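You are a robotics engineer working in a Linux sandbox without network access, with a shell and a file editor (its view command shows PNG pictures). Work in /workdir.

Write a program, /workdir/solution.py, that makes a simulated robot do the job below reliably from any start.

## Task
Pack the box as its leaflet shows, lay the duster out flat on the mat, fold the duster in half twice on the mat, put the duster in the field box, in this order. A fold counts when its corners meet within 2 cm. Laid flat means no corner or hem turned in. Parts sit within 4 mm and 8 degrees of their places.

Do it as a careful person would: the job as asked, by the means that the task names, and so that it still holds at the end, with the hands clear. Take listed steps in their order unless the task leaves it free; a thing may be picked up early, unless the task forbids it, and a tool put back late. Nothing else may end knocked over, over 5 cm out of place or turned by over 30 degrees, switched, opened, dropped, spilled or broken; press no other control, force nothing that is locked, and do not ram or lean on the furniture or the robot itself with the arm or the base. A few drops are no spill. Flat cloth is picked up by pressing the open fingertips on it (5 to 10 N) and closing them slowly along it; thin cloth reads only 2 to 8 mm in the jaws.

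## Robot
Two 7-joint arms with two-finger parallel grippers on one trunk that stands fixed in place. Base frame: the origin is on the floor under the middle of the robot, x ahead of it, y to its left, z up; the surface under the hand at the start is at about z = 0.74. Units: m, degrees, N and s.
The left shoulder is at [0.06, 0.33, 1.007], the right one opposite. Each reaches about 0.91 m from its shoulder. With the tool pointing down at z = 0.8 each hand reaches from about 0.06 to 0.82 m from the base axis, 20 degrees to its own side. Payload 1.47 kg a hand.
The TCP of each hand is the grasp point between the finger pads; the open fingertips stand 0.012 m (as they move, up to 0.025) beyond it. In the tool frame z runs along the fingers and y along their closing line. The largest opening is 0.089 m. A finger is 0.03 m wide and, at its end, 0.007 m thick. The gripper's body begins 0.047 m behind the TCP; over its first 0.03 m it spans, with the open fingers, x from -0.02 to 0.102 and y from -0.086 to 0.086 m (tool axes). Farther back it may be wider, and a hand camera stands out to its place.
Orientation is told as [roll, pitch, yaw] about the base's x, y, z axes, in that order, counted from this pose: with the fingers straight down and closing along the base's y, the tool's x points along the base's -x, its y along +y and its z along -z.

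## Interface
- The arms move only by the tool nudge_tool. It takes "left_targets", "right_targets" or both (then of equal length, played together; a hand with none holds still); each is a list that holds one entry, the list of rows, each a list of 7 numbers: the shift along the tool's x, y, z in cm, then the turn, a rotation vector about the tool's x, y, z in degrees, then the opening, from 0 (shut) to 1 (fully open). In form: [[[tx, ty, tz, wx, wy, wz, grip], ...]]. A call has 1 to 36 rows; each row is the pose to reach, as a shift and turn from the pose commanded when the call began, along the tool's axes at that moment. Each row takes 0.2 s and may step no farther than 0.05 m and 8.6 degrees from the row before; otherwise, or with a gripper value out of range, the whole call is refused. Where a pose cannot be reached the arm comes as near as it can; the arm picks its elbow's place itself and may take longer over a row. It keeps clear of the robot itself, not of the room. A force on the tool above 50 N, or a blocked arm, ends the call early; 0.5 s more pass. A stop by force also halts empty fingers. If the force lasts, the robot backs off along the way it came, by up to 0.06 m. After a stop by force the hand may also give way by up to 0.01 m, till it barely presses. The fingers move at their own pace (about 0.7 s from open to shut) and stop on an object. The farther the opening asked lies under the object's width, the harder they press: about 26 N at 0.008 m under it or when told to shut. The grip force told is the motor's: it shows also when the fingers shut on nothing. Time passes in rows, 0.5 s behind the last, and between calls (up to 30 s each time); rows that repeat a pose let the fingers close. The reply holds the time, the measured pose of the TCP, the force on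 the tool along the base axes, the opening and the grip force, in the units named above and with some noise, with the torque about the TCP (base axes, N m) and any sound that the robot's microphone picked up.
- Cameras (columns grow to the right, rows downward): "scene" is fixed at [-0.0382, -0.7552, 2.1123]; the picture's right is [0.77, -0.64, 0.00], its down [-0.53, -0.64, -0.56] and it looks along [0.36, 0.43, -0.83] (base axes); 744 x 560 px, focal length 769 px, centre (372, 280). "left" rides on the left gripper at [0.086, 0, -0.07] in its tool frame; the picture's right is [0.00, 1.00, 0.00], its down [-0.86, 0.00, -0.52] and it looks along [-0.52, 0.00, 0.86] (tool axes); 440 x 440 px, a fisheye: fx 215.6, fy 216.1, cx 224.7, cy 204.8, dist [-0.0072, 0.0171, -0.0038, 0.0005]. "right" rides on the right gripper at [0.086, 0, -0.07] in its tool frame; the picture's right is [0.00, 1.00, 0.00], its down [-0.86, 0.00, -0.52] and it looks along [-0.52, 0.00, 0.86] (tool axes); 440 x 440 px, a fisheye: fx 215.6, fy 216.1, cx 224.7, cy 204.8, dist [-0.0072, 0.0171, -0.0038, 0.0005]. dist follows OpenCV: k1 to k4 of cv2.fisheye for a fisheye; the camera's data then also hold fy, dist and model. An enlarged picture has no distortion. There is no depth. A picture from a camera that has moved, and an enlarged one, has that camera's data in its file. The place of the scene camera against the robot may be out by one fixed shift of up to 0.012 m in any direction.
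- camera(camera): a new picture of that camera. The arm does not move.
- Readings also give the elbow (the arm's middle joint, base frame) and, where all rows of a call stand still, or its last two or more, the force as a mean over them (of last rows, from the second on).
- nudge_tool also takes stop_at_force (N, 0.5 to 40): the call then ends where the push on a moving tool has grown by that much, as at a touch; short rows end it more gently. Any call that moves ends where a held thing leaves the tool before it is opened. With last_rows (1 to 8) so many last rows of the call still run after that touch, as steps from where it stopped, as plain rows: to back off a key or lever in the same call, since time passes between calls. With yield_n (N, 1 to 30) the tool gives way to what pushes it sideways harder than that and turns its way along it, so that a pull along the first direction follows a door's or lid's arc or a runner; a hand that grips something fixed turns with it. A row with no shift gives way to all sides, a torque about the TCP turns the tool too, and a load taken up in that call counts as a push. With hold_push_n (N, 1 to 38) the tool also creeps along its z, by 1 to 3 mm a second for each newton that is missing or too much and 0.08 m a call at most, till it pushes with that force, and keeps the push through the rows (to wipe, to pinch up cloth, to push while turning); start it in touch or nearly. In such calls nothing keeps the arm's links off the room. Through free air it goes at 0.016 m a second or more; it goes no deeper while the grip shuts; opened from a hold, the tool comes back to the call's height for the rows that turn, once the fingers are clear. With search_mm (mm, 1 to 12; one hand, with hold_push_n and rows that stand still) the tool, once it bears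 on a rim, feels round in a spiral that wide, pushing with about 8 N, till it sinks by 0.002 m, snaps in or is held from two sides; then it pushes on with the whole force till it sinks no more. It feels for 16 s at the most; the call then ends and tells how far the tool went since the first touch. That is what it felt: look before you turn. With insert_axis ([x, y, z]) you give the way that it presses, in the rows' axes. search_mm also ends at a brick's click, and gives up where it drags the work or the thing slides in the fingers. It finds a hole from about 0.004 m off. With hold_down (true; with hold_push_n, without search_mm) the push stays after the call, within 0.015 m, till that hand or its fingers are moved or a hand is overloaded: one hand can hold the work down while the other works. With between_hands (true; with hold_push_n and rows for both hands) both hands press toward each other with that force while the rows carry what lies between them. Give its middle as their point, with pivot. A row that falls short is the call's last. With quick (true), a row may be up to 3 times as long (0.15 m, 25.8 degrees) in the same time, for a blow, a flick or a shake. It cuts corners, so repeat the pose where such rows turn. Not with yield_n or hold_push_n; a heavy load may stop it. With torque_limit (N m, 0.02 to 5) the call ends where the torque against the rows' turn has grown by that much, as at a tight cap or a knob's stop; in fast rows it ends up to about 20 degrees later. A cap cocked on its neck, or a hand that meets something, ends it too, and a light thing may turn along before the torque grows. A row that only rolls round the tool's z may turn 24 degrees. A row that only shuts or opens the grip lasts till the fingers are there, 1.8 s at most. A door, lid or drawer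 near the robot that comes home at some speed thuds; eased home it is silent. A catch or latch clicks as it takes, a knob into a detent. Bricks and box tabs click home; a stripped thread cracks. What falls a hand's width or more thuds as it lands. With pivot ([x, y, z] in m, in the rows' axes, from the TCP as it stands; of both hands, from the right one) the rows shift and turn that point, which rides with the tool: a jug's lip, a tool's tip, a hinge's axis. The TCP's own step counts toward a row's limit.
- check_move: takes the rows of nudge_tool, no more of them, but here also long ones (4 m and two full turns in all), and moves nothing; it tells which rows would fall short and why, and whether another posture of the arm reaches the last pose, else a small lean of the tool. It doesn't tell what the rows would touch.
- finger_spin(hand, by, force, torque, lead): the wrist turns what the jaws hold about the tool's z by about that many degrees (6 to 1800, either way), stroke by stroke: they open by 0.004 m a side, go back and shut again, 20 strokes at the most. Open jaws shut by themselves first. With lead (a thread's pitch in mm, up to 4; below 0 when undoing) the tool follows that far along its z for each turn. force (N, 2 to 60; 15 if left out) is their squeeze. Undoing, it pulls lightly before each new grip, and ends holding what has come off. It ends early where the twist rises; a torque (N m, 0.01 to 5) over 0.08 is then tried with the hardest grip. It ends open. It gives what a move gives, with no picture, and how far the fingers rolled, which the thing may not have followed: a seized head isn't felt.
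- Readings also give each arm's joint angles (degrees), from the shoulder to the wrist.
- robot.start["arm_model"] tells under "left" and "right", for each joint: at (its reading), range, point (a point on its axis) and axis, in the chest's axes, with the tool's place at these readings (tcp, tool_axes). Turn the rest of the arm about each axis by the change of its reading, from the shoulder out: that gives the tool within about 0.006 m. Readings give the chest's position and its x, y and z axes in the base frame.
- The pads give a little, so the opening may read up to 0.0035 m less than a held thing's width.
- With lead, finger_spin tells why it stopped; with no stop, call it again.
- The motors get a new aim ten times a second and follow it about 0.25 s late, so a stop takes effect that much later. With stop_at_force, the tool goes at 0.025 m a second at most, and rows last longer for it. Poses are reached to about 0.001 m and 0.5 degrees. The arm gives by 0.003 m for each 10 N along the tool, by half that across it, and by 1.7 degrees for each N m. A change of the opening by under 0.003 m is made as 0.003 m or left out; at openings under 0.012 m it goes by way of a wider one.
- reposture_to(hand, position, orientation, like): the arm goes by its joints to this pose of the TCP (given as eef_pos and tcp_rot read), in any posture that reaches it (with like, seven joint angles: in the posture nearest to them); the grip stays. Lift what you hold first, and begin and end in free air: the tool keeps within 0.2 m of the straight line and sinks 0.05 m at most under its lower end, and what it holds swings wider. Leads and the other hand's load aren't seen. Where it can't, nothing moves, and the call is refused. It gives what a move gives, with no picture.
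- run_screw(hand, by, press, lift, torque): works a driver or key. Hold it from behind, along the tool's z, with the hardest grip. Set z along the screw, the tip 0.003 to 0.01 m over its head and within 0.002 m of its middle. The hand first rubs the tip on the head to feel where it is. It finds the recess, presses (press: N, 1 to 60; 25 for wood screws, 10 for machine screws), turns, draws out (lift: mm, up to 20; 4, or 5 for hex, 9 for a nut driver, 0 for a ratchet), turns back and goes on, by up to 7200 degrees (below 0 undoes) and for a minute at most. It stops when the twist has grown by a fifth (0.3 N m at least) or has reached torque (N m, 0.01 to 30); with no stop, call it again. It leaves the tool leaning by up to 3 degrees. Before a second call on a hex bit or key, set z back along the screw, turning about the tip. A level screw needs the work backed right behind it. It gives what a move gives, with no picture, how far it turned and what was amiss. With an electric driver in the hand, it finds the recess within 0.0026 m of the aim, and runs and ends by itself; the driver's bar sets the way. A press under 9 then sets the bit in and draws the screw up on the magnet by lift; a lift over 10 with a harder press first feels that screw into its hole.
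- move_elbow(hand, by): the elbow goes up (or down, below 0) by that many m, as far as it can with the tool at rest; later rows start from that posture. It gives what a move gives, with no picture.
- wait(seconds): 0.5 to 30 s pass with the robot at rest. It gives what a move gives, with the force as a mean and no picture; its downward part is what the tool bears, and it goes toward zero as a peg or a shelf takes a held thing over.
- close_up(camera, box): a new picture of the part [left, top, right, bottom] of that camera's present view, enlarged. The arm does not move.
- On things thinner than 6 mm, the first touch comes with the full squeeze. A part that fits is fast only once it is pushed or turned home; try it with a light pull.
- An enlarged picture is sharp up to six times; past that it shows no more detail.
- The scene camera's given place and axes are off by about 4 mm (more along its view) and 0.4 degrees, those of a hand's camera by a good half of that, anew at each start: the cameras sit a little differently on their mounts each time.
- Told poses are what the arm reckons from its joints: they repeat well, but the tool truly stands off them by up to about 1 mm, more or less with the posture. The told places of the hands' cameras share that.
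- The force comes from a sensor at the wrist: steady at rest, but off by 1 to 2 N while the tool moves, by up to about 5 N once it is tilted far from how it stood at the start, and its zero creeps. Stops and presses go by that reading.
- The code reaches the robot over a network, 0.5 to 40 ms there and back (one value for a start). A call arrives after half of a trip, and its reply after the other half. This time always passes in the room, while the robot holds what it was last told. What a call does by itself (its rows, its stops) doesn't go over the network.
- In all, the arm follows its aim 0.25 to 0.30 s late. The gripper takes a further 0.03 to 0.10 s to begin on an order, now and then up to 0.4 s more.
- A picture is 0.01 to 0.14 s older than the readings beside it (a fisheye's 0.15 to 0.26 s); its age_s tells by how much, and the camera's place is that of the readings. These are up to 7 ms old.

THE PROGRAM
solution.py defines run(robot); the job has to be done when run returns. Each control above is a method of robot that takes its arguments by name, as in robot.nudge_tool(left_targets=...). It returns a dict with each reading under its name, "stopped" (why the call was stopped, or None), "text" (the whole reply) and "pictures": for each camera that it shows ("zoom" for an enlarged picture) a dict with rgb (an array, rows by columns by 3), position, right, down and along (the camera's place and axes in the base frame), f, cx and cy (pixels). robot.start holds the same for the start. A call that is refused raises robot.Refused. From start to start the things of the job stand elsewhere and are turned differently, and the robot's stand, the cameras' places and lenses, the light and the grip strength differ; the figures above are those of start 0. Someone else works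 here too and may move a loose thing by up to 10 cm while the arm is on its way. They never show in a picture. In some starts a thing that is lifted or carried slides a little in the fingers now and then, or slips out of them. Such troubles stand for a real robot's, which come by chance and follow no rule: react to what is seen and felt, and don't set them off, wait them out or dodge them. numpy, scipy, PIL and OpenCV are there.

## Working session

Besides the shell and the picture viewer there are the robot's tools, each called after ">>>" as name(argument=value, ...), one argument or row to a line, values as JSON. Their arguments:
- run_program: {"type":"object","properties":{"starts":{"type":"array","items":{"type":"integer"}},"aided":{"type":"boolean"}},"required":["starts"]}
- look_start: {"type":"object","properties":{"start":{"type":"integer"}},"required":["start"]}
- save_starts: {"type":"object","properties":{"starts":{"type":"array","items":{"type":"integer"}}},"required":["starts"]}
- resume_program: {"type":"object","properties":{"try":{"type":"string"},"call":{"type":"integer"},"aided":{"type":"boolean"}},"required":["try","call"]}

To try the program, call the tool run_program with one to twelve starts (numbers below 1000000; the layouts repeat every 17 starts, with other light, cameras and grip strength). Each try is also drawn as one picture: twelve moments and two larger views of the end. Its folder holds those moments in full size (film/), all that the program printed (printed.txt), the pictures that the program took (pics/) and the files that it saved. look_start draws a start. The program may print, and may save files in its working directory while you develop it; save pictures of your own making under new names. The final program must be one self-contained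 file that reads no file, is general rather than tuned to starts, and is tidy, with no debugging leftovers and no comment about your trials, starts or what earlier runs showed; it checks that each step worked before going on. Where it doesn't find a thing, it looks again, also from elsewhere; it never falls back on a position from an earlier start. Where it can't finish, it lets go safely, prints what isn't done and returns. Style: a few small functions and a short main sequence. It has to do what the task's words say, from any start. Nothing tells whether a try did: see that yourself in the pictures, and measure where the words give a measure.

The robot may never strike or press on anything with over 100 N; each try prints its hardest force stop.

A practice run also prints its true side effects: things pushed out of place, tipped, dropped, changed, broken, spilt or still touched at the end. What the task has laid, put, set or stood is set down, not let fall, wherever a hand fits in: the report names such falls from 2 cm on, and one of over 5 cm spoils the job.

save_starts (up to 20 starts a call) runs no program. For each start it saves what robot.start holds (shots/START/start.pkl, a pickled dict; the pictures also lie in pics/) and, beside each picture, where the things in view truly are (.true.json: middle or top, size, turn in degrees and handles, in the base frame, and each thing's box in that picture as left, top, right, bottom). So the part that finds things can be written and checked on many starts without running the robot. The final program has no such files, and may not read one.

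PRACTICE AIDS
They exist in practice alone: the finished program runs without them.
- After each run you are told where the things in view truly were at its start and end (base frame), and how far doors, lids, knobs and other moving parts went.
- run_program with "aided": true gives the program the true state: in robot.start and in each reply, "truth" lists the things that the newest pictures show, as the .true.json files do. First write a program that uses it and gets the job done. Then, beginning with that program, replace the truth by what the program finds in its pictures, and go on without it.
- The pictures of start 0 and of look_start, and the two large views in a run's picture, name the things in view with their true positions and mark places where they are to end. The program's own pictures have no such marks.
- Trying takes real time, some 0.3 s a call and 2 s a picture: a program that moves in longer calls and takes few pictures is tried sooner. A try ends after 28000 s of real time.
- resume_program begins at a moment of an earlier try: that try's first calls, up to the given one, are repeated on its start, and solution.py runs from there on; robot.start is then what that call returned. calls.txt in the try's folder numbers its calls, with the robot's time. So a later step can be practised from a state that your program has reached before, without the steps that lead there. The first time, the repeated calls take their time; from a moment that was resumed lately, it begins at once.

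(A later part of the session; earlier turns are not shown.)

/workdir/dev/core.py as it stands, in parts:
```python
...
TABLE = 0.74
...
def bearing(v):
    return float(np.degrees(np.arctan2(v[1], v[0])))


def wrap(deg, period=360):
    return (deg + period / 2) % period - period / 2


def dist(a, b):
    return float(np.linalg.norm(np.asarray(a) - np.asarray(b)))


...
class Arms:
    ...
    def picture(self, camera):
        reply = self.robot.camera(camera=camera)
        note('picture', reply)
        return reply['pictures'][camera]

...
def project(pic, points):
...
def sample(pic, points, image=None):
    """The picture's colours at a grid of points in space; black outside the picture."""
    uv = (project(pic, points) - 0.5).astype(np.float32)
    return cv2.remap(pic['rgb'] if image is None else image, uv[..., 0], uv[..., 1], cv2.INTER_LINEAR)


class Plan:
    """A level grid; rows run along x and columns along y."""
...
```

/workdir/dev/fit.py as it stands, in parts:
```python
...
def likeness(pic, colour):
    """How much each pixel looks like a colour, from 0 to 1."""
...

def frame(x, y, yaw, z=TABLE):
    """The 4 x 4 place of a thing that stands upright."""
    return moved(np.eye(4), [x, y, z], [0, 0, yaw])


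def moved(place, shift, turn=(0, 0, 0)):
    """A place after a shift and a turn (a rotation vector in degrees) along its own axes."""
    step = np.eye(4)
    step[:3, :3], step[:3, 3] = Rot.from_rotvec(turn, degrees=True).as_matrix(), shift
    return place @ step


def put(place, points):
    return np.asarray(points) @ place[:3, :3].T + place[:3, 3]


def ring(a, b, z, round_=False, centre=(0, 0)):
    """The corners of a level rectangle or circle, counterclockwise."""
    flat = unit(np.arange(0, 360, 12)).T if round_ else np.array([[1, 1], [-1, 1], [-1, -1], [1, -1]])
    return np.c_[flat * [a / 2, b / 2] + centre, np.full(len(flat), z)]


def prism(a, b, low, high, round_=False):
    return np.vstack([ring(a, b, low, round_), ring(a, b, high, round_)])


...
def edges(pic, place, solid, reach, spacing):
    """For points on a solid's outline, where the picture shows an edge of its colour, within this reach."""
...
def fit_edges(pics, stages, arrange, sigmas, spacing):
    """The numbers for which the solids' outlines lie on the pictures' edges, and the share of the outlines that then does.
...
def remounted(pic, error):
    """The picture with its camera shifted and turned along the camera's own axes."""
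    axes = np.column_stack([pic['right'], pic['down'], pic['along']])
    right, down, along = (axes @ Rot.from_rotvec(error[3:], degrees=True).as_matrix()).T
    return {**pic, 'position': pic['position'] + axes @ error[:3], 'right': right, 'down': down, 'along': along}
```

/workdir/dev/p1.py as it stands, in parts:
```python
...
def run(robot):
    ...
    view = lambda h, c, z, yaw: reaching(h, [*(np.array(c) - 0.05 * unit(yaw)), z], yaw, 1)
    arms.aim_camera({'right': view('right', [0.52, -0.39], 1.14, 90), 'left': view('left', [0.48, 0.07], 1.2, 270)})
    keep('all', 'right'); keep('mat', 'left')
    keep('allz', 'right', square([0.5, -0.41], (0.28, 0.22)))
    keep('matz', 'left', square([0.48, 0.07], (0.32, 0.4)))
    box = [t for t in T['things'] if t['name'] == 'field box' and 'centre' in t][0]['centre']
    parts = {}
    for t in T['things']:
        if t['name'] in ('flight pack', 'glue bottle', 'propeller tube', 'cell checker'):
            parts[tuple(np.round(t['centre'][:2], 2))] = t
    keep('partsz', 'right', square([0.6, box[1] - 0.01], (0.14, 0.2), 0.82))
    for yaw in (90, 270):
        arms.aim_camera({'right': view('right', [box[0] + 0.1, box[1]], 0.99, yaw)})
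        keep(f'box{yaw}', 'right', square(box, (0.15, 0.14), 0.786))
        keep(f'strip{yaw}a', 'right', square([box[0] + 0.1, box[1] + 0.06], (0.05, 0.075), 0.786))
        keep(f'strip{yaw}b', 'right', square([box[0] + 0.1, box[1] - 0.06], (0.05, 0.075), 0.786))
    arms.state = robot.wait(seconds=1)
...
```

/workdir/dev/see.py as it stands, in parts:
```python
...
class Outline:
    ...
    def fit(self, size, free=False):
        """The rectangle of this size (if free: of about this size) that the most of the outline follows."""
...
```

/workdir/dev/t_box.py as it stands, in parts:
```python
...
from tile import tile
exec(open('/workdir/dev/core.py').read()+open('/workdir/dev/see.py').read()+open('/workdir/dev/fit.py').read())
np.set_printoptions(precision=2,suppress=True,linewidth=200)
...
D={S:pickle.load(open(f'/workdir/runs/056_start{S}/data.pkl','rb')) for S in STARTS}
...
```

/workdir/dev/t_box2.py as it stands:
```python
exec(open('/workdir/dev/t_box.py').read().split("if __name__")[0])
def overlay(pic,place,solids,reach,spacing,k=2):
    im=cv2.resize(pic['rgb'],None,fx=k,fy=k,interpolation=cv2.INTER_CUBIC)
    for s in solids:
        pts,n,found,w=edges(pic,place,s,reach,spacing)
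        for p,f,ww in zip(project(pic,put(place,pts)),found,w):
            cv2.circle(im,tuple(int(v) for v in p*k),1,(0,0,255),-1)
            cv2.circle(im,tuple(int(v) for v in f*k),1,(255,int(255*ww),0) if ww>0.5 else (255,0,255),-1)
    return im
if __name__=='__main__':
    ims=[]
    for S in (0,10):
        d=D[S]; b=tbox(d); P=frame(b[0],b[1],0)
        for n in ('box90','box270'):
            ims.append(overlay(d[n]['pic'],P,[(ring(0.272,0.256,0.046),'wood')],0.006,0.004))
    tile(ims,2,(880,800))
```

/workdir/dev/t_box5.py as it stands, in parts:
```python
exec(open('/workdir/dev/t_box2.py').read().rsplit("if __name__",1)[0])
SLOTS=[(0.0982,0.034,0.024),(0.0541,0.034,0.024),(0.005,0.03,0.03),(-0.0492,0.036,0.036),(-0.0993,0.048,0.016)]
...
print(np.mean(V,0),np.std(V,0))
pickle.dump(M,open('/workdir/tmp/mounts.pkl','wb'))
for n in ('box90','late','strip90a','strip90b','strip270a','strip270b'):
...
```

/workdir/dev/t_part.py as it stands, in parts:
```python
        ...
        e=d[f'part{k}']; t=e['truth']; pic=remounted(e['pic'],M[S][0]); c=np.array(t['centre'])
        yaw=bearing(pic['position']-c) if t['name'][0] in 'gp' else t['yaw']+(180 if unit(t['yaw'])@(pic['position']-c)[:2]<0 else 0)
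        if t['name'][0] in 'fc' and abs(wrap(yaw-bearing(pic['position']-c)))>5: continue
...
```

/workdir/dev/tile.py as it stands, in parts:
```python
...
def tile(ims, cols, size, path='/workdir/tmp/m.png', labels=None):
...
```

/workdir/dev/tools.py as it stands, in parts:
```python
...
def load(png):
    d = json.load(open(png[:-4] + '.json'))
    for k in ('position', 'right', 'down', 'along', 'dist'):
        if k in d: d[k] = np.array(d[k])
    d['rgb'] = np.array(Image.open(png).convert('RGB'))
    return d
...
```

View /workdir/tmp/m.png

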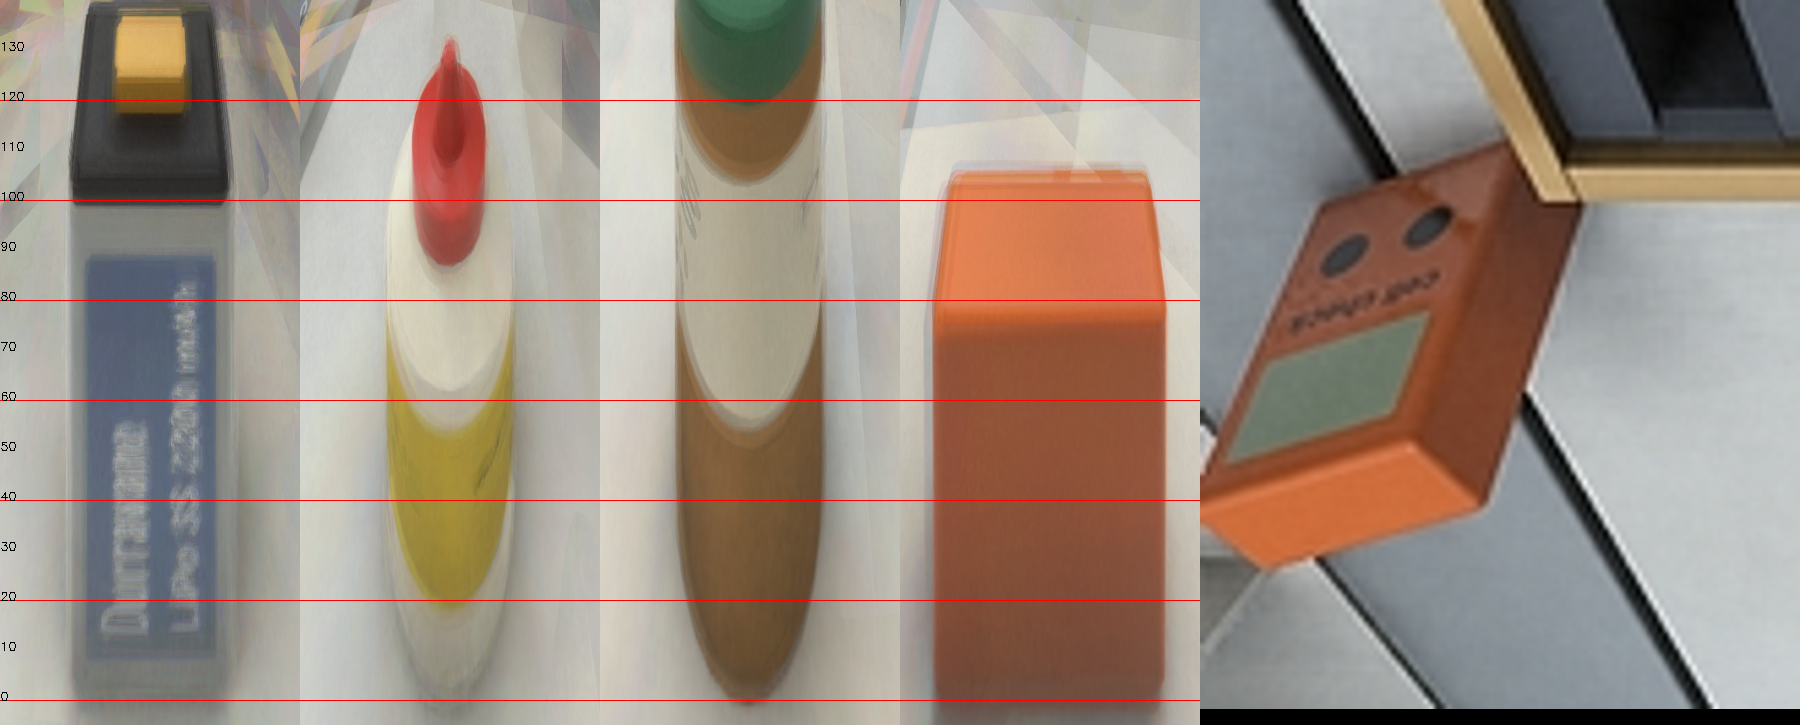

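```bash
cd /workdir; cat > dev/models.py <<'EOF'


def stand(a, b, low, high, colour, round_=False, x=0.0):
    """A convex solid of one colour, as (corners, colour)."""
    return prism(a, b, low, high, round_) + [x, 0, 0], colour


class Kind:
    """A kind of part, in its own axes: x through its thin side, z up from its foot. Its first solid gives it away in a picture."""

    def __init__(self, name, size, hold, solids, round_=False):
        self.name, self.size, self.hold, self.solids, self.round = name, np.array(size), hold, solids, round_
        self.coloured = [s for s in solids if s[1] != 'pale']
        self.corners = prism(*size[:2], 0, size[2], round_)

    def rests(self, lying):
        """The places in which it can rest on a level top at the origin."""
        if not lying:
            return [frame(0, 0, yaw, 0) for yaw in range(0, 1 if self.round else 360, 10)]
        return [moved(moved(frame(0, 0, yaw, self.size[roll % 180 // 90] / 2), [0, 0, 0], [0, 90, 0]), [0, 0, 0], [0, 0, roll])
                for yaw in range(0, 360, 10) for roll in range(0, 1 if self.round else 360, 90)]


PACK = Kind('flight pack', (0.024, 0.034, 0.111), 0.08, [
    stand(0.009, 0.016, 0.104, 0.111, 'amber'), stand(0.0232, 0.0332, 0.099, 0.104, 'dark'), stand(0.0232, 0.0332, 0, 0.099, 'pale'),
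    *(stand(0, 0.026, 0.008, 0.089, 'blue', x=x) for x in (-0.012, 0.012))])
GLUE = Kind('glue bottle', (0.03, 0.03, 0.102), 0.046, [
    stand(0.017, 0.017, 0.071, 0.083, 'red', True), stand(0.005, 0.005, 0.083, 0.1, 'red', True), stand(0.03, 0.03, 0.054, 0.063, 'pale', True),
    stand(0.03, 0.03, 0.018, 0.054, 'yellow', True), stand(0.03, 0.03, 0, 0.018, 'pale', True)], True)
TUBE = Kind('propeller tube', (0.036, 0.036, 0.135), 0.108, [
    stand(0.036, 0.036, 0.119, 0.135, 'green', True), stand(0.036, 0.036, 0.103, 0.119, 'brown', True),
    stand(0.036, 0.036, 0.054, 0.103, 'pale', True), stand(0.036, 0.036, 0, 0.054, 'brown', True)], True)
CHECKER = Kind('cell checker', (0.016, 0.048, 0.076), 0.053, [stand(0.0152, 0.0472, 0, 0.0756, 'orange'), stand(0, 0.036, 0.042, 0.067, 'pale', x=-0.008)])

# The field box as its leaflet shows it: the slots in the foam, in their order, as (part, place across the box).
SLOTS = [(PACK, 0.0982), (PACK, 0.0541), (GLUE, 0.005), (TUBE, -0.0492), (CHECKER, -0.0993)]
BOX, FOAM_X, FOAM_TOP, BOX_FLOOR, BAY_X = np.array([0.272, 0.256, 0.046]), 0.1016, 0.04, 0.006, -0.0315
RIM = [(ring(*BOX), 'wood')]
FOAM = [(ring(0.0572, 0.244, BOX[2], centre=(FOAM_X, 0)), 'dark')]
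HOLES = [(ring(kind.size[1] + 0.002, kind.size[0] + 0.002, FOAM_TOP, centre=(FOAM_X, y)), None) for kind, y in SLOTS]


def resemblance(pic, kind, place, blob=None):
    """How well the picture shows the part's colours at this place, from 0 to 1; with a blob, also how well its mark fills that."""
    outlines = [project(pic, put(place, corners)) - 0.5 for corners, _ in kind.solids]
    size = np.array(pic['rgb'].shape[1::-1])
    lo, hi = (np.clip(v, 0, size).astype(int) for v in (np.vstack(outlines).min(0), np.vstack(outlines).max(0) + 2))
    labels = np.full((hi - lo)[::-1], -1, np.int8)
    if not labels.size:
        return 0
    depths = [dist(put(place, corners.mean(0)), pic['position']) for corners, _ in kind.solids]
    for i in np.argsort(depths)[::-1]:
        cv2.fillConvexPoly(labels, cv2.convexHull(np.int32(16 * (outlines[i] - lo))), int(i), shift=4)
    window = np.s_[lo[1]:hi[1], lo[0]:hi[0]]
    areas = np.array([(labels == i).sum() for i in range(len(outlines))]) + 1e-6
    shares = np.array([likeness(pic, colour)[window][labels == i].sum() for i, (_, colour) in enumerate(kind.solids)]) / areas
    if blob is not None:
        mark = np.isin(labels, [i for i, (_, colour) in enumerate(kind.solids) if colour == kind.solids[0][1]])
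        shares[0] *= (blob[window][mark].sum() / blob.sum()) ** 2
    weights = np.sqrt(areas)
    weights[0] = max(weights[0], weights[1:].sum() / 2)
    return float(np.exp(np.log(0.05 + 0.95 * shares) @ weights / weights.sum()))


def on_level(pic, pixel, z):
    """Where the ray through a pixel of an enlarged picture meets a level."""
    ray = pic['along'] + (pixel[0] - pic['cx']) / pic['f'] * pic['right'] + (pixel[1] - pic['cy']) / pic['f'] * pic['down']
    return pic['position'] + ray * (z - pic['position'][2]) / ray[2]


def refine(pic, kind, place, reaches):
    """Slides and turns a resting part till its outline lies on the picture's edges."""
    def arrange(numbers, pic):
        shift = frame(*(place[:2, 3] + numbers[:2]), numbers[2], place[2, 3])
        return pic, shift @ moved(np.eye(4), [0, 0, 0], Rot.from_matrix(place[:3, :3]).as_rotvec(degrees=True))
    numbers, _ = fit_edges([pic], [(reach, kind.coloured) for reach in reaches], arrange, (0.01, 0.01, 15), 0.002)
    return arrange(numbers, pic)[1]


def find_parts(pic, kind, allowed, lying=False):
    """The places where parts of this kind rest on the table, as (resemblance, place), the surest first."""
    corners, colour = kind.solids[0]
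    labels, count = ndimage.label(ndimage.binary_opening(likeness(pic, colour) > 0.5))
    rests, found = kind.rests(lying), []
    for label in 1 + np.flatnonzero(np.bincount(labels.ravel())[1:] > 25):
        blob = labels == label
        pixel = np.argwhere(ndimage.binary_fill_holes(blob)).mean(0)[::-1] + 0.5
        places = []
        for rest in rests:
            mark = put(rest, corners.mean(0))
            places.append(frame(*(on_level(pic, pixel, TABLE + mark[2]) - mark)[:2], 0) @ rest)
        area = cv2.contourArea(cv2.convexHull(np.float32(project(pic, put(places[0], corners)))))
        if 0.25 < blob.sum() / area < 4 and allowed(on_level(pic, pixel, put(places[0], corners.mean(0))[2])):
            place = refine(pic, kind, max(places, key=lambda p: resemblance(pic, kind, p, blob)), (0.004, 0.002))
            found.append((resemblance(pic, kind, place, blob), place))
    return sorted(found, key=lambda f: -f[0])
EOF
cat > dev/t_det.py <<'EOF'
exec(open('/workdir/dev/t_box2.py').read().rsplit("if __name__",1)[0]+open('/workdir/dev/models.py').read())
M=pickle.load(open('/workdir/tmp/mounts.pkl','rb'))
K={k.name:k for k in (PACK,GLUE,TUBE,CHECKER)}
view=sys.argv[1]
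for S,d in D.items():
    pic=remounted(d[view]['pic'],M[S][0]); B=np.linalg.inv(M[S][1])
    ok=lambda p:(abs(put(B,p)[:2])>BOX[:2]/2).any() and 0.2<p[0]<0.76
    T=[d[f'part{k}']['truth'] for k in range(5)]; t0=time.time(); out=[]
    for kind in K.values():
        for s,P in find_parts(pic,kind,ok):
            t=min(T,key=lambda t:dist(t['centre'][:2],P[:2,3])); e=dist(t['centre'][:2],P[:2,3])
            good=t['name']==kind.name and e<0.015
            if good: out.append(f"{kind.name[0]} {s:.2f} {e*1e3:.1f}"+('' if kind.round else f" {wrap(bearing(P[:,0])-t['yaw'],180 if kind is PACK else 360):.0f}"))
            elif s>0.3: out.append(f"[FALSE {kind.name[0]} {s:.2f} {P[:2,3]}]")
    print(S,' | '.join(out),round(time.time()-t0,2))
EOF
python3 dev/t_det.py partsz; python3 dev/t_det.py allz
```

```text
0 f 0.66 1.8 -39 | [FALSE f 0.38 [ 0.61 -0.43]] | f 0.38 0.1 -56 | g 0.55 1.1 | p 0.72 1.3 | c 0.52 1.8 -179 0.52
1 f 0.55 2.7 -33 | f 0.51 1.0 -53 | g 0.61 1.4 | p 0.74 1.1 | c 0.30 1.8 -1 0.59
2 f 0.50 0.9 11 | f 0.46 0.6 2 | [FALSE f 0.31 [ 0.64 -0.27]] | g 0.64 1.6 | p 0.83 3.4 | c 0.74 11.2 178 0.52
4 f 0.45 0.7 32 | f 0.44 1.0 34 | [FALSE f 0.33 [ 0.62 -0.36]] | g 0.69 0.7 | p 0.80 1.7 | c 0.38 1.2 -0 0.51
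5 f 0.69 0.8 1 | f 0.68 1.0 0 | [FALSE f 0.32 [ 0.62 -0.41]] | g 0.69 0.3 | p 0.77 0.9 | c 0.29 0.5 -1 0.47
7 f 0.70 1.0 -1 | f 0.56 1.9 0 | [FALSE f 0.32 [ 0.65 -0.38]] | g 0.75 1.9 | p 0.45 1.2 | c 0.45 11.8 -169 0.42
8 f 0.59 1.0 -1 | f 0.41 4.1 -7 | [FALSE f 0.34 [ 0.72 -0.16]] | g 0.53 1.6 | p 0.82 1.3 | c 0.54 10.2 -174 0.47
9 f 0.83 2.1 1 | f 0.81 1.6 -0 | g 0.47 1.6 | p 0.75 0.8 | c 0.32 3.9 -163 0.49
11 f 0.76 0.6 1 | f 0.52 0.7 0 | g 0.71 1.3 | p 0.77 0.4 | c 0.39 1.3 0 0.54
13 f 0.59 1.0 -54 | f 0.52 1.9 -1 | [FALSE f 0.35 [ 0.6  -0.39]] | p 0.77 2.2 | c 0.31 1.4 179 0.47
15 f 0.72 0.7 -0 | f 0.56 0.7 -47 | g 0.76 1.6 | p 0.76 1.2 | c 0.63 7.9 180 0.42
16 f 0.53 0.5 47 | f 0.40 0.5 51 | g 0.58 0.5 | p 0.78 1.0 | c 0.30 3.2 -24 0.53
0 f 0.58 1.6 -38 | f 0.54 3.0 -64 | [FALSE f 0.47 [ 0.69 -0.12]] | [FALSE f 0.38 [ 0.66 -0.11]] | g 0.48 1.0 | p 0.64 1.1 | c 0.55 1.8 -180 0.58
1 f 0.50 2.3 -2 | f 0.47 1.4 -52 | g 0.56 1.4 | p 0.66 1.2 | c 0.27 1.9 -1 0.46
2 f 0.47 1.6 8 | f 0.43 1.7 20 | [FALSE f 0.34 [ 0.64 -0.27]] | g 0.56 1.6 | p 0.74 3.9 | c 0.78 11.1 178 0.43
4 f 0.51 1.7 49 | f 0.41 2.4 26 | [FALSE f 0.35 [ 0.63 -0.36]] | g 0.65 1.0 | p 0.74 2.1 | c 0.51 1.5 0 0.45
5 f 0.67 0.6 3 | f 0.66 1.1 1 | [FALSE f 0.35 [ 0.62 -0.41]] | g 0.64 0.2 | p 0.72 0.7 | c 0.27 0.5 -1 0.43
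7 f 0.71 0.8 -2 | f 0.54 1.7 2 | [FALSE f 0.33 [ 0.65 -0.39]] | g 0.72 1.6 | p 0.39 0.7 | c 0.47 12.4 -167 0.35
8 f 0.48 2.5 -43 | f 0.28 3.7 1 | g 0.45 1.5 | p 0.71 1.4 | c 0.20 0.6 -178 0.39
9 f 0.81 1.3 -0 | f 0.80 1.9 1 | g 0.44 1.3 | p 0.70 0.6 | c 0.26 2.1 -165 0.39
11 f 0.69 0.7 1 | f 0.50 0.8 1 | g 0.66 1.2 | p 0.72 0.4 | c 0.38 0.5 -0 0.45
13 f 0.61 2.1 -53 | f 0.49 1.9 -1 | p 0.73 2.2 | c 0.28 1.5 179 0.39
15 f 0.71 0.7 0 | f 0.56 1.0 -1 | [FALSE f 0.38 [ 0.61 -0.38]] | g 0.72 1.8 | p 0.69 1.3 | c 0.63 7.4 -178 0.4
16 f 0.40 0.9 37 | f 0.38 0.9 51 | g 0.54 0.6 | p 0.74 1.3 | c 0.27 3.3 9 0.46
```

```bash
cd /workdir; cat > dev/t_col.py <<'EOF'
exec(open('/workdir/dev/t_box2.py').read().rsplit("if __name__",1)[0]+open('/workdir/dev/models.py').read())
M=pickle.load(open('/workdir/tmp/mounts.pkl','rb'))
K={k.name:k for k in (PACK,GLUE,TUBE,CHECKER)}
st={};ims=[]
for S,d in D.items():
    T=[d[f'part{k}']['truth'] for k in range(5)]
    for view in ['partsz']+[f'part{k}' for k in range(5)]:
        pic=remounted(d[view]['pic'],M[S][0])
        items=[(dist(put(P,c.mean(0)),pic['position']),K[t['name']].name[0]+str(i)+col,project(pic,put(P,c))) for t in T for P in [frame(*t['centre'][:2],t['yaw'])] for i,(c,col) in enumerate(K[t['name']].solids)]
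        items.sort(key=lambda i:-i[0]); lab=np.full(pic['rgb'].shape[:2],-1,np.int16); im=pic['rgb'].copy()
        for i,(_,n,o) in enumerate(items):
            if abs(o).max()<2000: cv2.fillConvexPoly(lab,cv2.convexHull(np.int32(16*(o-0.5))),i,shift=4)
        hsv=cv2.cvtColor(cv2.GaussianBlur(np.float32(pic['rgb']),(0,0),0.7),cv2.COLOR_RGB2HSV); hsv[...,2]/=np.percentile(hsv[...,2],90); hsv[...,0]=wrap(hsv[...,0]-120)+120
        for i,(_,n,o) in enumerate(items):
            m=ndimage.binary_erosion(lab==i,iterations=2 if view=='partsz' else 4)
            if m.sum()>10: st.setdefault((n,view=='partsz'),[]).append(np.percentile(hsv[m],[20,50,80],axis=0))
        if view=='partsz': ims.append(cv2.resize(im[60:400,20:330],None,fx=1.5,fy=1.5))
    pic=remounted(d['box90']['pic'],M[S][0]); hsv=cv2.cvtColor(np.float32(pic['rgb']),cv2.COLOR_RGB2HSV); hsv[...,2]/=np.percentile(hsv[...,2],90)
    for n,pl in (('floor',Plan([-0.03,0],(0.07,0.09),0.006,0.004)),('foam',Plan([0.1,-0.079],(0.02,0.008),0.04,0.002)),('rim',Plan([0.07,0],(0.001,0.1),0.046,0.001))):
        st.setdefault((n,0),[]).append(np.percentile(sample(pic,put(M[S][1],pl.points),hsv).reshape(-1,3),[20,50,80],axis=0))
for k,v in sorted(st.items()):
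    v=np.array(v); print(str(k).ljust(22),len(v),*(f'{n} {np.percentile(v[:,0,j],5):.2f} {np.median(v[:,1,j]):.2f} {np.percentile(v[:,2,j],95):.2f} |' for j,n in enumerate('HSV')))
tile(ims,4,(465,510),labels=list(D))
EOF
python3 dev/t_col.py
```

```text
('c0orange', False)    30 H 15.94 17.81 20.54 | S 0.31 0.61 0.71 | V 0.34 0.61 0.98 |
('c0orange', True)     12 H 14.62 17.95 20.09 | S 0.38 0.61 0.71 | V 0.62 1.04 1.10 |
('c1pale', False)      21 H 15.52 18.05 77.15 | S 0.14 0.60 0.77 | V 0.43 0.90 1.04 |
('c1pale', True)       7 H 17.21 32.86 94.40 | S 0.09 0.16 0.71 | V 0.72 0.88 1.09 |
('f0amber', False)     33 H 34.46 37.75 40.09 | S 0.24 0.55 0.75 | V 0.33 0.95 1.17 |
('f0amber', True)      24 H 36.55 38.66 40.88 | S 0.39 0.60 0.66 | V 0.58 0.99 1.08 |
('f1dark', False)      39 H -11.73 38.25 242.55 | S 0.01 0.05 0.18 | V 0.17 0.28 0.53 |
('f1dark', True)       24 H -4.19 40.73 234.28 | S 0.01 0.07 0.22 | V 0.17 0.25 0.44 |
('f2pale', False)      67 H 32.85 54.31 211.36 | S 0.02 0.06 0.14 | V 0.21 0.55 0.77 |
('f2pale', True)       22 H 31.32 68.16 207.89 | S 0.02 0.05 0.11 | V 0.56 0.69 0.81 |
('f3blue', False)      24 H 39.86 215.87 230.09 | S 0.01 0.16 0.38 | V 0.16 0.54 0.85 |
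('f3blue', True)       7 H 56.17 214.36 238.87 | S 0.02 0.07 0.32 | V 0.52 0.61 0.75 |
('f4blue', False)      29 H 32.51 213.23 221.41 | S 0.03 0.20 0.43 | V 0.28 0.57 0.81 |
('f4blue', True)       12 H 151.64 215.41 233.15 | S 0.01 0.10 0.41 | V 0.49 0.64 0.79 |
('floor', 0)           12 H 31.08 34.06 36.55 | S 0.41 0.48 0.54 | V 0.77 0.83 0.92 |
('foam', 0)            12 H 195.15 215.17 241.54 | S 0.03 0.09 0.18 | V 0.44 0.48 0.53 |
('g0red', False)       23 H 0.31 4.30 8.07 | S 0.47 0.61 0.72 | V 0.46 0.74 0.97 |
('g0red', True)        12 H 0.93 4.37 7.17 | S 0.47 0.59 0.72 | V 0.58 0.87 0.96 |
('g1red', False)       19 H 1.52 4.98 6.52 | S 0.53 0.68 0.75 | V 0.45 0.61 0.83 |
('g1red', True)        9 H 1.70 4.96 6.43 | S 0.49 0.68 0.75 | V 0.59 0.71 0.95 |
('g2pale', False)      28 H 35.51 47.83 96.37 | S 0.02 0.13 0.21 | V 0.18 0.80 1.06 |
('g2pale', True)       12 H 38.63 50.33 126.94 | S 0.02 0.10 0.17 | V 0.79 0.97 1.07 |
('g3yellow', False)    29 H 44.17 47.96 51.58 | S 0.15 0.65 0.70 | V 0.19 0.61 0.84 |
('g3yellow', True)     10 H 44.98 48.34 51.66 | S 0.47 0.60 0.67 | V 0.50 0.70 0.79 |
('g4pale', False)      28 H 38.12 47.24 69.66 | S 0.05 0.15 0.22 | V 0.42 0.58 0.81 |
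('g4pale', True)       4 H 38.92 64.26 135.04 | S 0.01 0.07 0.13 | V 0.48 0.58 0.67 |
('p0green', False)     17 H 104.22 143.29 155.15 | S 0.21 0.30 0.45 | V 0.25 0.48 0.59 |
('p0green', True)      12 H 136.95 145.43 156.35 | S 0.38 0.46 0.49 | V 0.38 0.53 0.61 |
('p1brown', False)     17 H 29.26 31.52 42.19 | S 0.21 0.52 0.57 | V 0.34 0.50 0.65 |
('p1brown', True)      11 H 28.72 31.63 34.68 | S 0.27 0.44 0.52 | V 0.54 0.60 0.69 |
('p2pale', False)      20 H 37.72 47.86 137.05 | S 0.03 0.15 0.21 | V 0.49 0.74 0.89 |
('p2pale', True)       12 H 35.94 50.62 141.58 | S 0.02 0.10 0.16 | V 0.66 0.82 0.87 |
('p3brown', False)     25 H 28.75 31.51 33.65 | S 0.40 0.50 0.56 | V 0.30 0.48 0.63 |
('p3brown', True)      12 H 27.29 30.93 32.60 | S 0.28 0.46 0.52 | V 0.39 0.54 0.61 |
('rim', 0)             12 H 32.90 35.48 37.03 | S 0.42 0.49 0.53 | V 0.83 0.85 0.90 |
```

View /workdir/tmp/m.png

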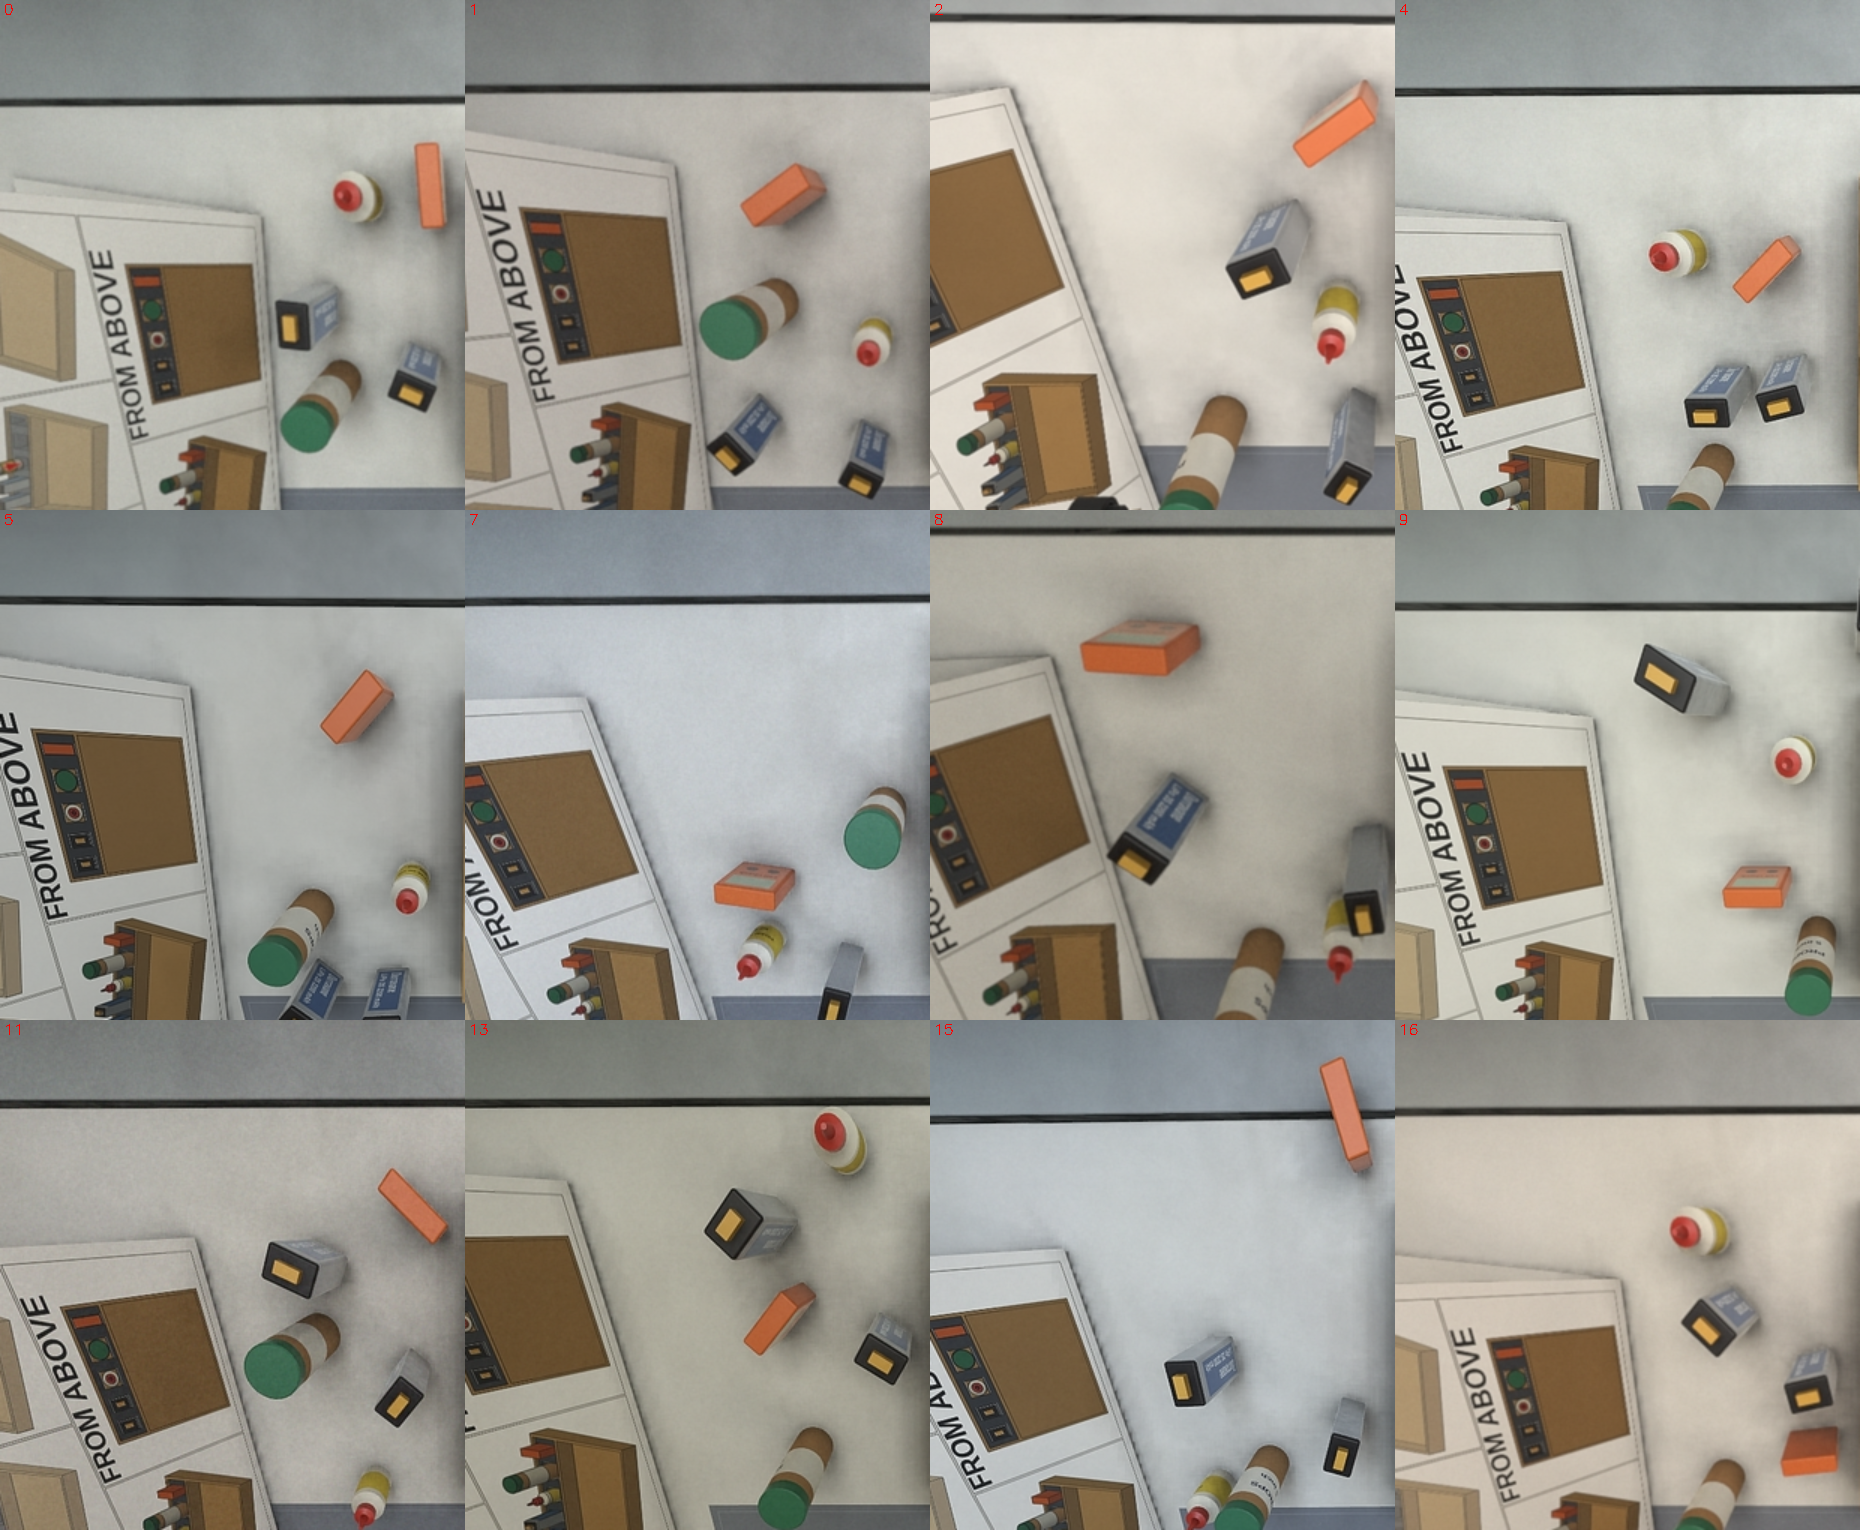

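```bash
cd /workdir; python3 - <<'EOF'
s=open('dev/fit.py').read()
a=s.index("HUES ="); b=s.index("def frame(")
s=s[:a]+'''# Colours as (hue, spread of the hue, least saturation).
HUES = {'red': (3, 9, 0.45), 'orange': (18, 7.5, 0.36), 'brown': (31, 8, 0.32), 'wood': (34, 9, 0.33), 'amber': (38, 8, 0.33),
        'yellow': (49, 8, 0.4), 'green': (143, 28, 0.24), 'blue': (216, 18, 0.22)}


def likeness(pic, colour):
    """How much each pixel looks like a colour, from 0 to 1."""
    if colour not in pic:
        hue, saturation, value = cv2.split(cv2.cvtColor(cv2.GaussianBlur(np.float32(pic['rgb']), (0, 0), 0.7), cv2.COLOR_RGB2HSV))
        if colour in HUES:
            middle, spread, least = HUES[colour]
            like = np.exp(-(wrap(hue - middle) / spread) ** 4) * (4 * saturation / least - 3)
        elif colour == 'pale':
            like = 3.5 - 10 * saturation
        else:
            like = {'black': 4.7, 'dark': 5.8}[colour] - 8 * value / np.percentile(value, 90)
        pic[colour] = np.float32(np.clip(like, 0, 1))
    return pic[colour]


'''+s[b:]
open('dev/fit.py','w').write(s)
s=open('dev/models.py').read()
s=s.replace("        self.coloured = [s for s in solids if s[1] != 'pale']\n","")
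s=s.replace('''    def rests(self''','''    def seen(self, pic, place):
        """Its solids from back to front, with the labels that face the camera last."""
        eye = put(np.linalg.inv(place), pic['position'])
        labels = [s for s in self.labels if (eye[0] - s[0][0, 0]) * np.sign(s[0][0, 0]) > 0.15 * np.linalg.norm(eye)]
        return sorted(self.solids, key=lambda s: -abs(s[0][:, 2].mean() - eye[2])) + labels

    def rests(self''')
s=s.replace("hold, solids, round_=False):","hold, solids, labels=(), round_=False):").replace("self.solids, self.round = name, np.array(size), hold, solids, round_","self.solids, self.labels, self.round = name, np.array(size), hold, solids, labels, round_")
s=s.replace("""0.104, 'dark'), stand(0.0232, 0.0332, 0, 0.099, 'pale'),
    *(stand(0, 0.026, 0.008, 0.089, 'blue', x=x) for x in (-0.012, 0.012))])""","""0.104, 'black')],
    [stand(0, 0.026, 0.008, 0.089, 'blue', x=x) for x in (-0.012, 0.012)])""")
s=s.replace("True)], True)","True)], round_=True)").replace("'orange'), stand(0, 0.036","'orange')], [stand(0, 0.036")
a=s.index("    outlines = [project"); b=s.index("def on_level")
s=s[:a]+'''    solids = kind.seen(pic, place)
    outlines = [project(pic, put(place, corners)) - 0.5 for corners, _ in solids]
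    lo, hi = (np.clip(v, 0, pic['rgb'].shape[1::-1]).astype(int) for v in (np.vstack(outlines).min(0), np.vstack(outlines).max(0) + 2))
    if (lo == hi).any():
        return 0
    window, canvas = np.s_[lo[1]:hi[1], lo[0]:hi[0]], np.full((hi - lo)[::-1], -1, np.int8)
    colours = list(dict.fromkeys(colour for _, colour in kind.solids + solids))
    for outline, (_, colour) in zip(outlines, solids):
        cv2.fillConvexPoly(canvas, cv2.convexHull(np.int32(16 * (outline - lo))), colours.index(colour), shift=4)
    areas = np.array([(canvas == i).sum() for i in range(len(colours))]) + 1e-6
    shares = np.array([likeness(pic, colour)[window][canvas == i].sum() for i, colour in enumerate(colours)]) / areas
    if blob is not None:
        shares[0] *= (blob[window][canvas == 0].sum() / blob.sum()) ** 2
    weights = np.sqrt(areas) * [0.2 if colour == 'blue' else 1 for colour in colours]
    weights[0] = max(weights[0], weights[1:].sum() / 2)
    return float(np.exp(np.log(0.02 + 0.98 * shares) @ weights / weights.sum()))


'''+s[b:]
s=s.replace("    numbers, _ = fit_edges([pic], [(reach, kind.coloured) for reach in reaches]","    numbers, _ = fit_edges([pic], [(reach, kind.seen(pic, place)) for reach in reaches]")
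s=s.replace("pixel = np.argwhere(ndimage.binary_fill_holes(blob)).mean(0)[::-1] + 0.5","shape = cv2.moments(cv2.convexHull(cv2.findNonZero(np.uint8(blob))))\n        pixel = np.array([shape['m10'], shape['m01']]) / shape['m00'] + 0.5")
open('dev/models.py','w').write(s)
EOF
python3 dev/t_det.py partsz; python3 dev/t_det.py allz
cat > dev/t_det2.py <<'EOF'
exec(open('/workdir/dev/t_box2.py').read().rsplit("if __name__",1)[0]+open('/workdir/dev/models.py').read())
M=pickle.load(open('/workdir/tmp/mounts.pkl','rb'))
K={k.name:k for k in (PACK,GLUE,TUBE,CHECKER)}
E={};ims=[]
for S,d in D.items():
    out=[]
    for k in range(5):
        e=d[f'part{k}']; t=e['truth']; kind=K[t['name']]; pic=remounted(e['pic'],M[S][0])
        f=find_parts(pic,kind,lambda p:dist(p[:2],t['centre'][:2])<0.02)
        if not f: out.append(f'{kind.name[0]} NONE'); continue
        s,P=f[0]; P=refine(pic,kind,P,(0.002,0.001))
        err=np.r_[(e['axes'].T@(P[:3,3]-[*t['centre'][:2],0.74]))[:2]*1e3, 0 if kind.round else wrap(bearing(P[:,0])-t['yaw'],180 if kind is PACK else 360)]
        E.setdefault(kind.name,[]).append(err); out.append(f"{kind.name[0]} {s:.2f} {err.round(1)}")
        if S in (0,8,13): ims.append(overlay(pic,P,kind.seen(pic,P),0.001,0.002))
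    print(S,' | '.join(out))
for k,v in E.items(): print(k,np.median(v,0),np.std(v,0))
tile(ims,5,(400,440))
EOF
python3 dev/t_det2.py
```

```text
0 f 0.63 1.0 0 | f 0.56 1.8 -1 | g 0.83 1.3 | p 0.84 1.1 | c 0.84 1.8 1 0.32
1 f 0.68 1.4 2 | f 0.65 2.1 2 | g 0.85 1.5 | p 0.84 1.0 | c 0.93 1.8 -1 0.35
2 f 0.53 1.3 4 | f 0.53 0.9 4 | g 0.89 1.5 | p 0.90 2.8 | c 0.76 1.4 2 0.32
4 f 0.68 0.4 0 | f 0.61 1.0 3 | g 0.89 0.6 | p 0.87 1.6 | c 0.88 1.3 -0 0.28
5 f 0.80 0.8 -0 | f 0.78 0.7 1 | g 0.87 0.3 | p 0.86 0.9 | c 0.91 0.6 -1 0.29
7 f 0.87 2.1 -0 | f 0.78 1.0 -2 | g 0.84 1.8 | p 0.69 1.4 | c 0.64 1.3 -178 0.24
8 f 0.68 1.0 -0 | f 0.61 1.7 -3 | [FALSE f 0.39 [ 0.56 -0.29]] | g 0.75 1.7 | p 0.90 1.2 | c 0.72 0.9 -179 0.33
9 f 0.89 1.6 -0 | f 0.80 2.1 1 | g 0.71 1.5 | p 0.87 0.9 | c 0.73 1.9 -179 0.31
11 f 0.80 0.4 1 | f 0.78 0.6 1 | [FALSE f 0.32 [ 0.61 -0.47]] | g 0.89 1.1 | p 0.86 0.3 | c 0.87 1.3 -180 0.31
13 f 0.79 2.3 -1 | f 0.57 1.3 1 | g 0.91 1.4 | p 0.89 2.1 | c 0.83 1.4 179 0.28
15 f 0.77 1.0 1 | f 0.76 0.7 -0 | g 0.84 1.5 | p 0.86 1.3 | c 0.68 7.9 -0 0.31
16 f 0.52 0.8 1 | f 0.45 0.9 28 | g 0.89 0.6 | p 0.88 0.9 | c 0.95 1.2 1 0.34
0 f 0.55 1.6 1 | f 0.52 2.0 -2 | [FALSE f 0.38 [ 0.66 -0.11]] | [FALSE f 0.33 [ 0.69 -0.12]] | g 0.76 1.1 | p 0.80 0.9 | c 0.84 1.8 1 0.38
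1 f 0.61 2.5 2 | f 0.61 1.2 -1 | g 0.79 1.4 | p 0.80 0.8 | c 0.90 1.9 -1 0.3
2 f 0.66 1.7 8 | f 0.44 0.8 5 | g 0.81 2.0 | p 0.85 3.4 | c 0.77 1.8 2 0.33
4 f 0.60 0.7 1 | f 0.55 1.1 3 | g 0.87 0.9 | p 0.85 1.9 | c 0.85 1.5 -0 0.32
5 f 0.77 0.5 4 | f 0.77 0.3 -2 | g 0.83 0.3 | p 0.84 0.7 | c 0.90 0.5 -1 0.31
7 f 0.83 2.0 -0 | f 0.76 0.9 -1 | [FALSE f 0.55 [ 0.56 -0.12]] | [FALSE f 0.44 [ 0.59 -0.12]] | g 0.81 1.7 | p 0.60 0.9 | c 0.60 0.9 -178 0.36
8 f 0.55 1.3 -0 | f 0.36 1.7 -19 | g 0.69 1.6 | p 0.84 1.3 | c 0.69 0.7 -179 0.34
9 f 0.86 1.3 -0 | f 0.77 1.9 1 | g 0.47 1.2 | p 0.83 0.7 | c 0.73 1.7 -179 0.31
11 f 0.79 0.4 1 | f 0.74 0.7 1 | g 0.85 1.2 | p 0.83 0.2 | c 0.86 0.6 180 0.29
13 f 0.77 2.1 -2 | f 0.54 1.3 2 | g 0.87 1.4 | p 0.85 2.0 | c 0.82 1.5 179 0.3
15 f 0.74 1.0 2 | f 0.73 0.7 1 | [FALSE f 0.47 [ 0.67 -0.17]] | g 0.80 1.5 | p 0.82 1.4 | c 0.68 7.4 -0 0.36
16 f 0.48 1.1 1 | f 0.44 1.5 17 | g 0.86 0.8 | p 0.85 1.3 | c 0.94 1.5 1 0.38
0 f 0.83 [-0.2  0.1  0.5] | f 0.83 [ 0.  -0.9  0.2] | g 0.94 [ 0.9 -0.   0. ] | p 0.94 [-0.6  0.4  0. ] | c 0.95 [ 0.6 -2.1  0.4]
1 f 0.79 [-0.4  0.3 -0. ] | f 0.86 [ 0.5  0.1 -3.1] | g 0.96 [-0.6 -0.6  0. ] | p 0.91 [-0.2  0.4  0. ] | c 0.98 [-0.7  0.4  0.3]
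2 f 0.86 [0.6 0.4 1.4] | f 0.83 [-0.4  0.3  1.1] | g 0.95 [-0.   0.2  0. ] | p 0.92 [0.1 0.4 0. ] | c 0.97 [ 1.2  1.4 -0.1]
4 f 0.82 [1.3 1.1 0.4] | f 0.82 [2.5 0.2 0. ] | g 0.94 [0.6 0.4 0. ] | p 0.92 [0.1 1.7 0. ] | c 0.96 [0.8 0.5 1.5]
5 f 0.84 [1.1 0.5 0.3] | f 0.83 [0.8 1.1 0.5] | g 0.95 [1.7 0.8 0. ] | p 0.91 [0.1 0.5 0. ] | c 0.96 [0.5 1.  2.1]
7 f 0.91 [ 0.5 -0.1  0. ] | f 0.84 [0.5 0.9 0.7] | g 0.95 [0.1 0.4 0. ] | p 0.93 [-0.3 -0.7  0. ] | c 0.96 [-0.1  0.3 -0.1]
8 f 0.86 [ 0.   0.5 -0.4] | f 0.75 [-1.2  0.6 -0.1] | g 0.95 [0.4 1.  0. ] | p 0.94 [-0.6 -0.6  0. ] | c 0.98 [1.9 1.1 0.1]
9 f 0.85 [-0.3 -0.  -0.5] | f 0.84 [-0.4 -0.4 -0.2] | g 0.95 [-0.2 -0.6  0. ] | p 0.95 [-0.6 -0.   0. ] | c 0.98 [-0.2  0.4  0.1]
11 f 0.84 [ 0.5  0.6 -0.2] | f 0.78 [ 1.1 -0.4  0.5] | g 0.95 [1.  0.1 0. ] | p 0.91 [ 0.7 -0.1  0. ] | c 0.96 [1.3 0.  0.3]
13 f 0.74 [ 2.8 -0.7 -2.6] | f 0.78 [ 0.3 -1.2 -0. ] | g 0.96 [-0.2 -0.6  0. ] | p 0.92 [1.1 0.5 0. ] | c 0.97 [-0.8 -0.7  0.5]
15 f 0.91 [0.3 0.5 1.1] | f 0.89 [0.7 0.5 1.8] | g 0.94 [-1.   0.1  0. ] | p 0.94 [0.8 0.6 0. ] | c 0.97 [ 1.1 -0.3  0.2]
16 f 0.84 [ 0.5 -0.6 -0.3] | f 0.66 [ 0.3 -0.9 -1.3] | g 0.94 [0.6 0.7 0. ] | p 0.93 [0.6 0.1 0. ] | c 0.98 [-0.9 -0.2  0.3]
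flight pack [0.47 0.24 0.05] [0.86 0.63 1.08]
glue bottle [0.23 0.17 0.  ] [0.7  0.53 0.  ]
propeller tube [0.08 0.4  0.  ] [0.57 0.6  0.  ]
cell checker [0.57 0.31 0.26] [0.87 0.87 0.64]
```

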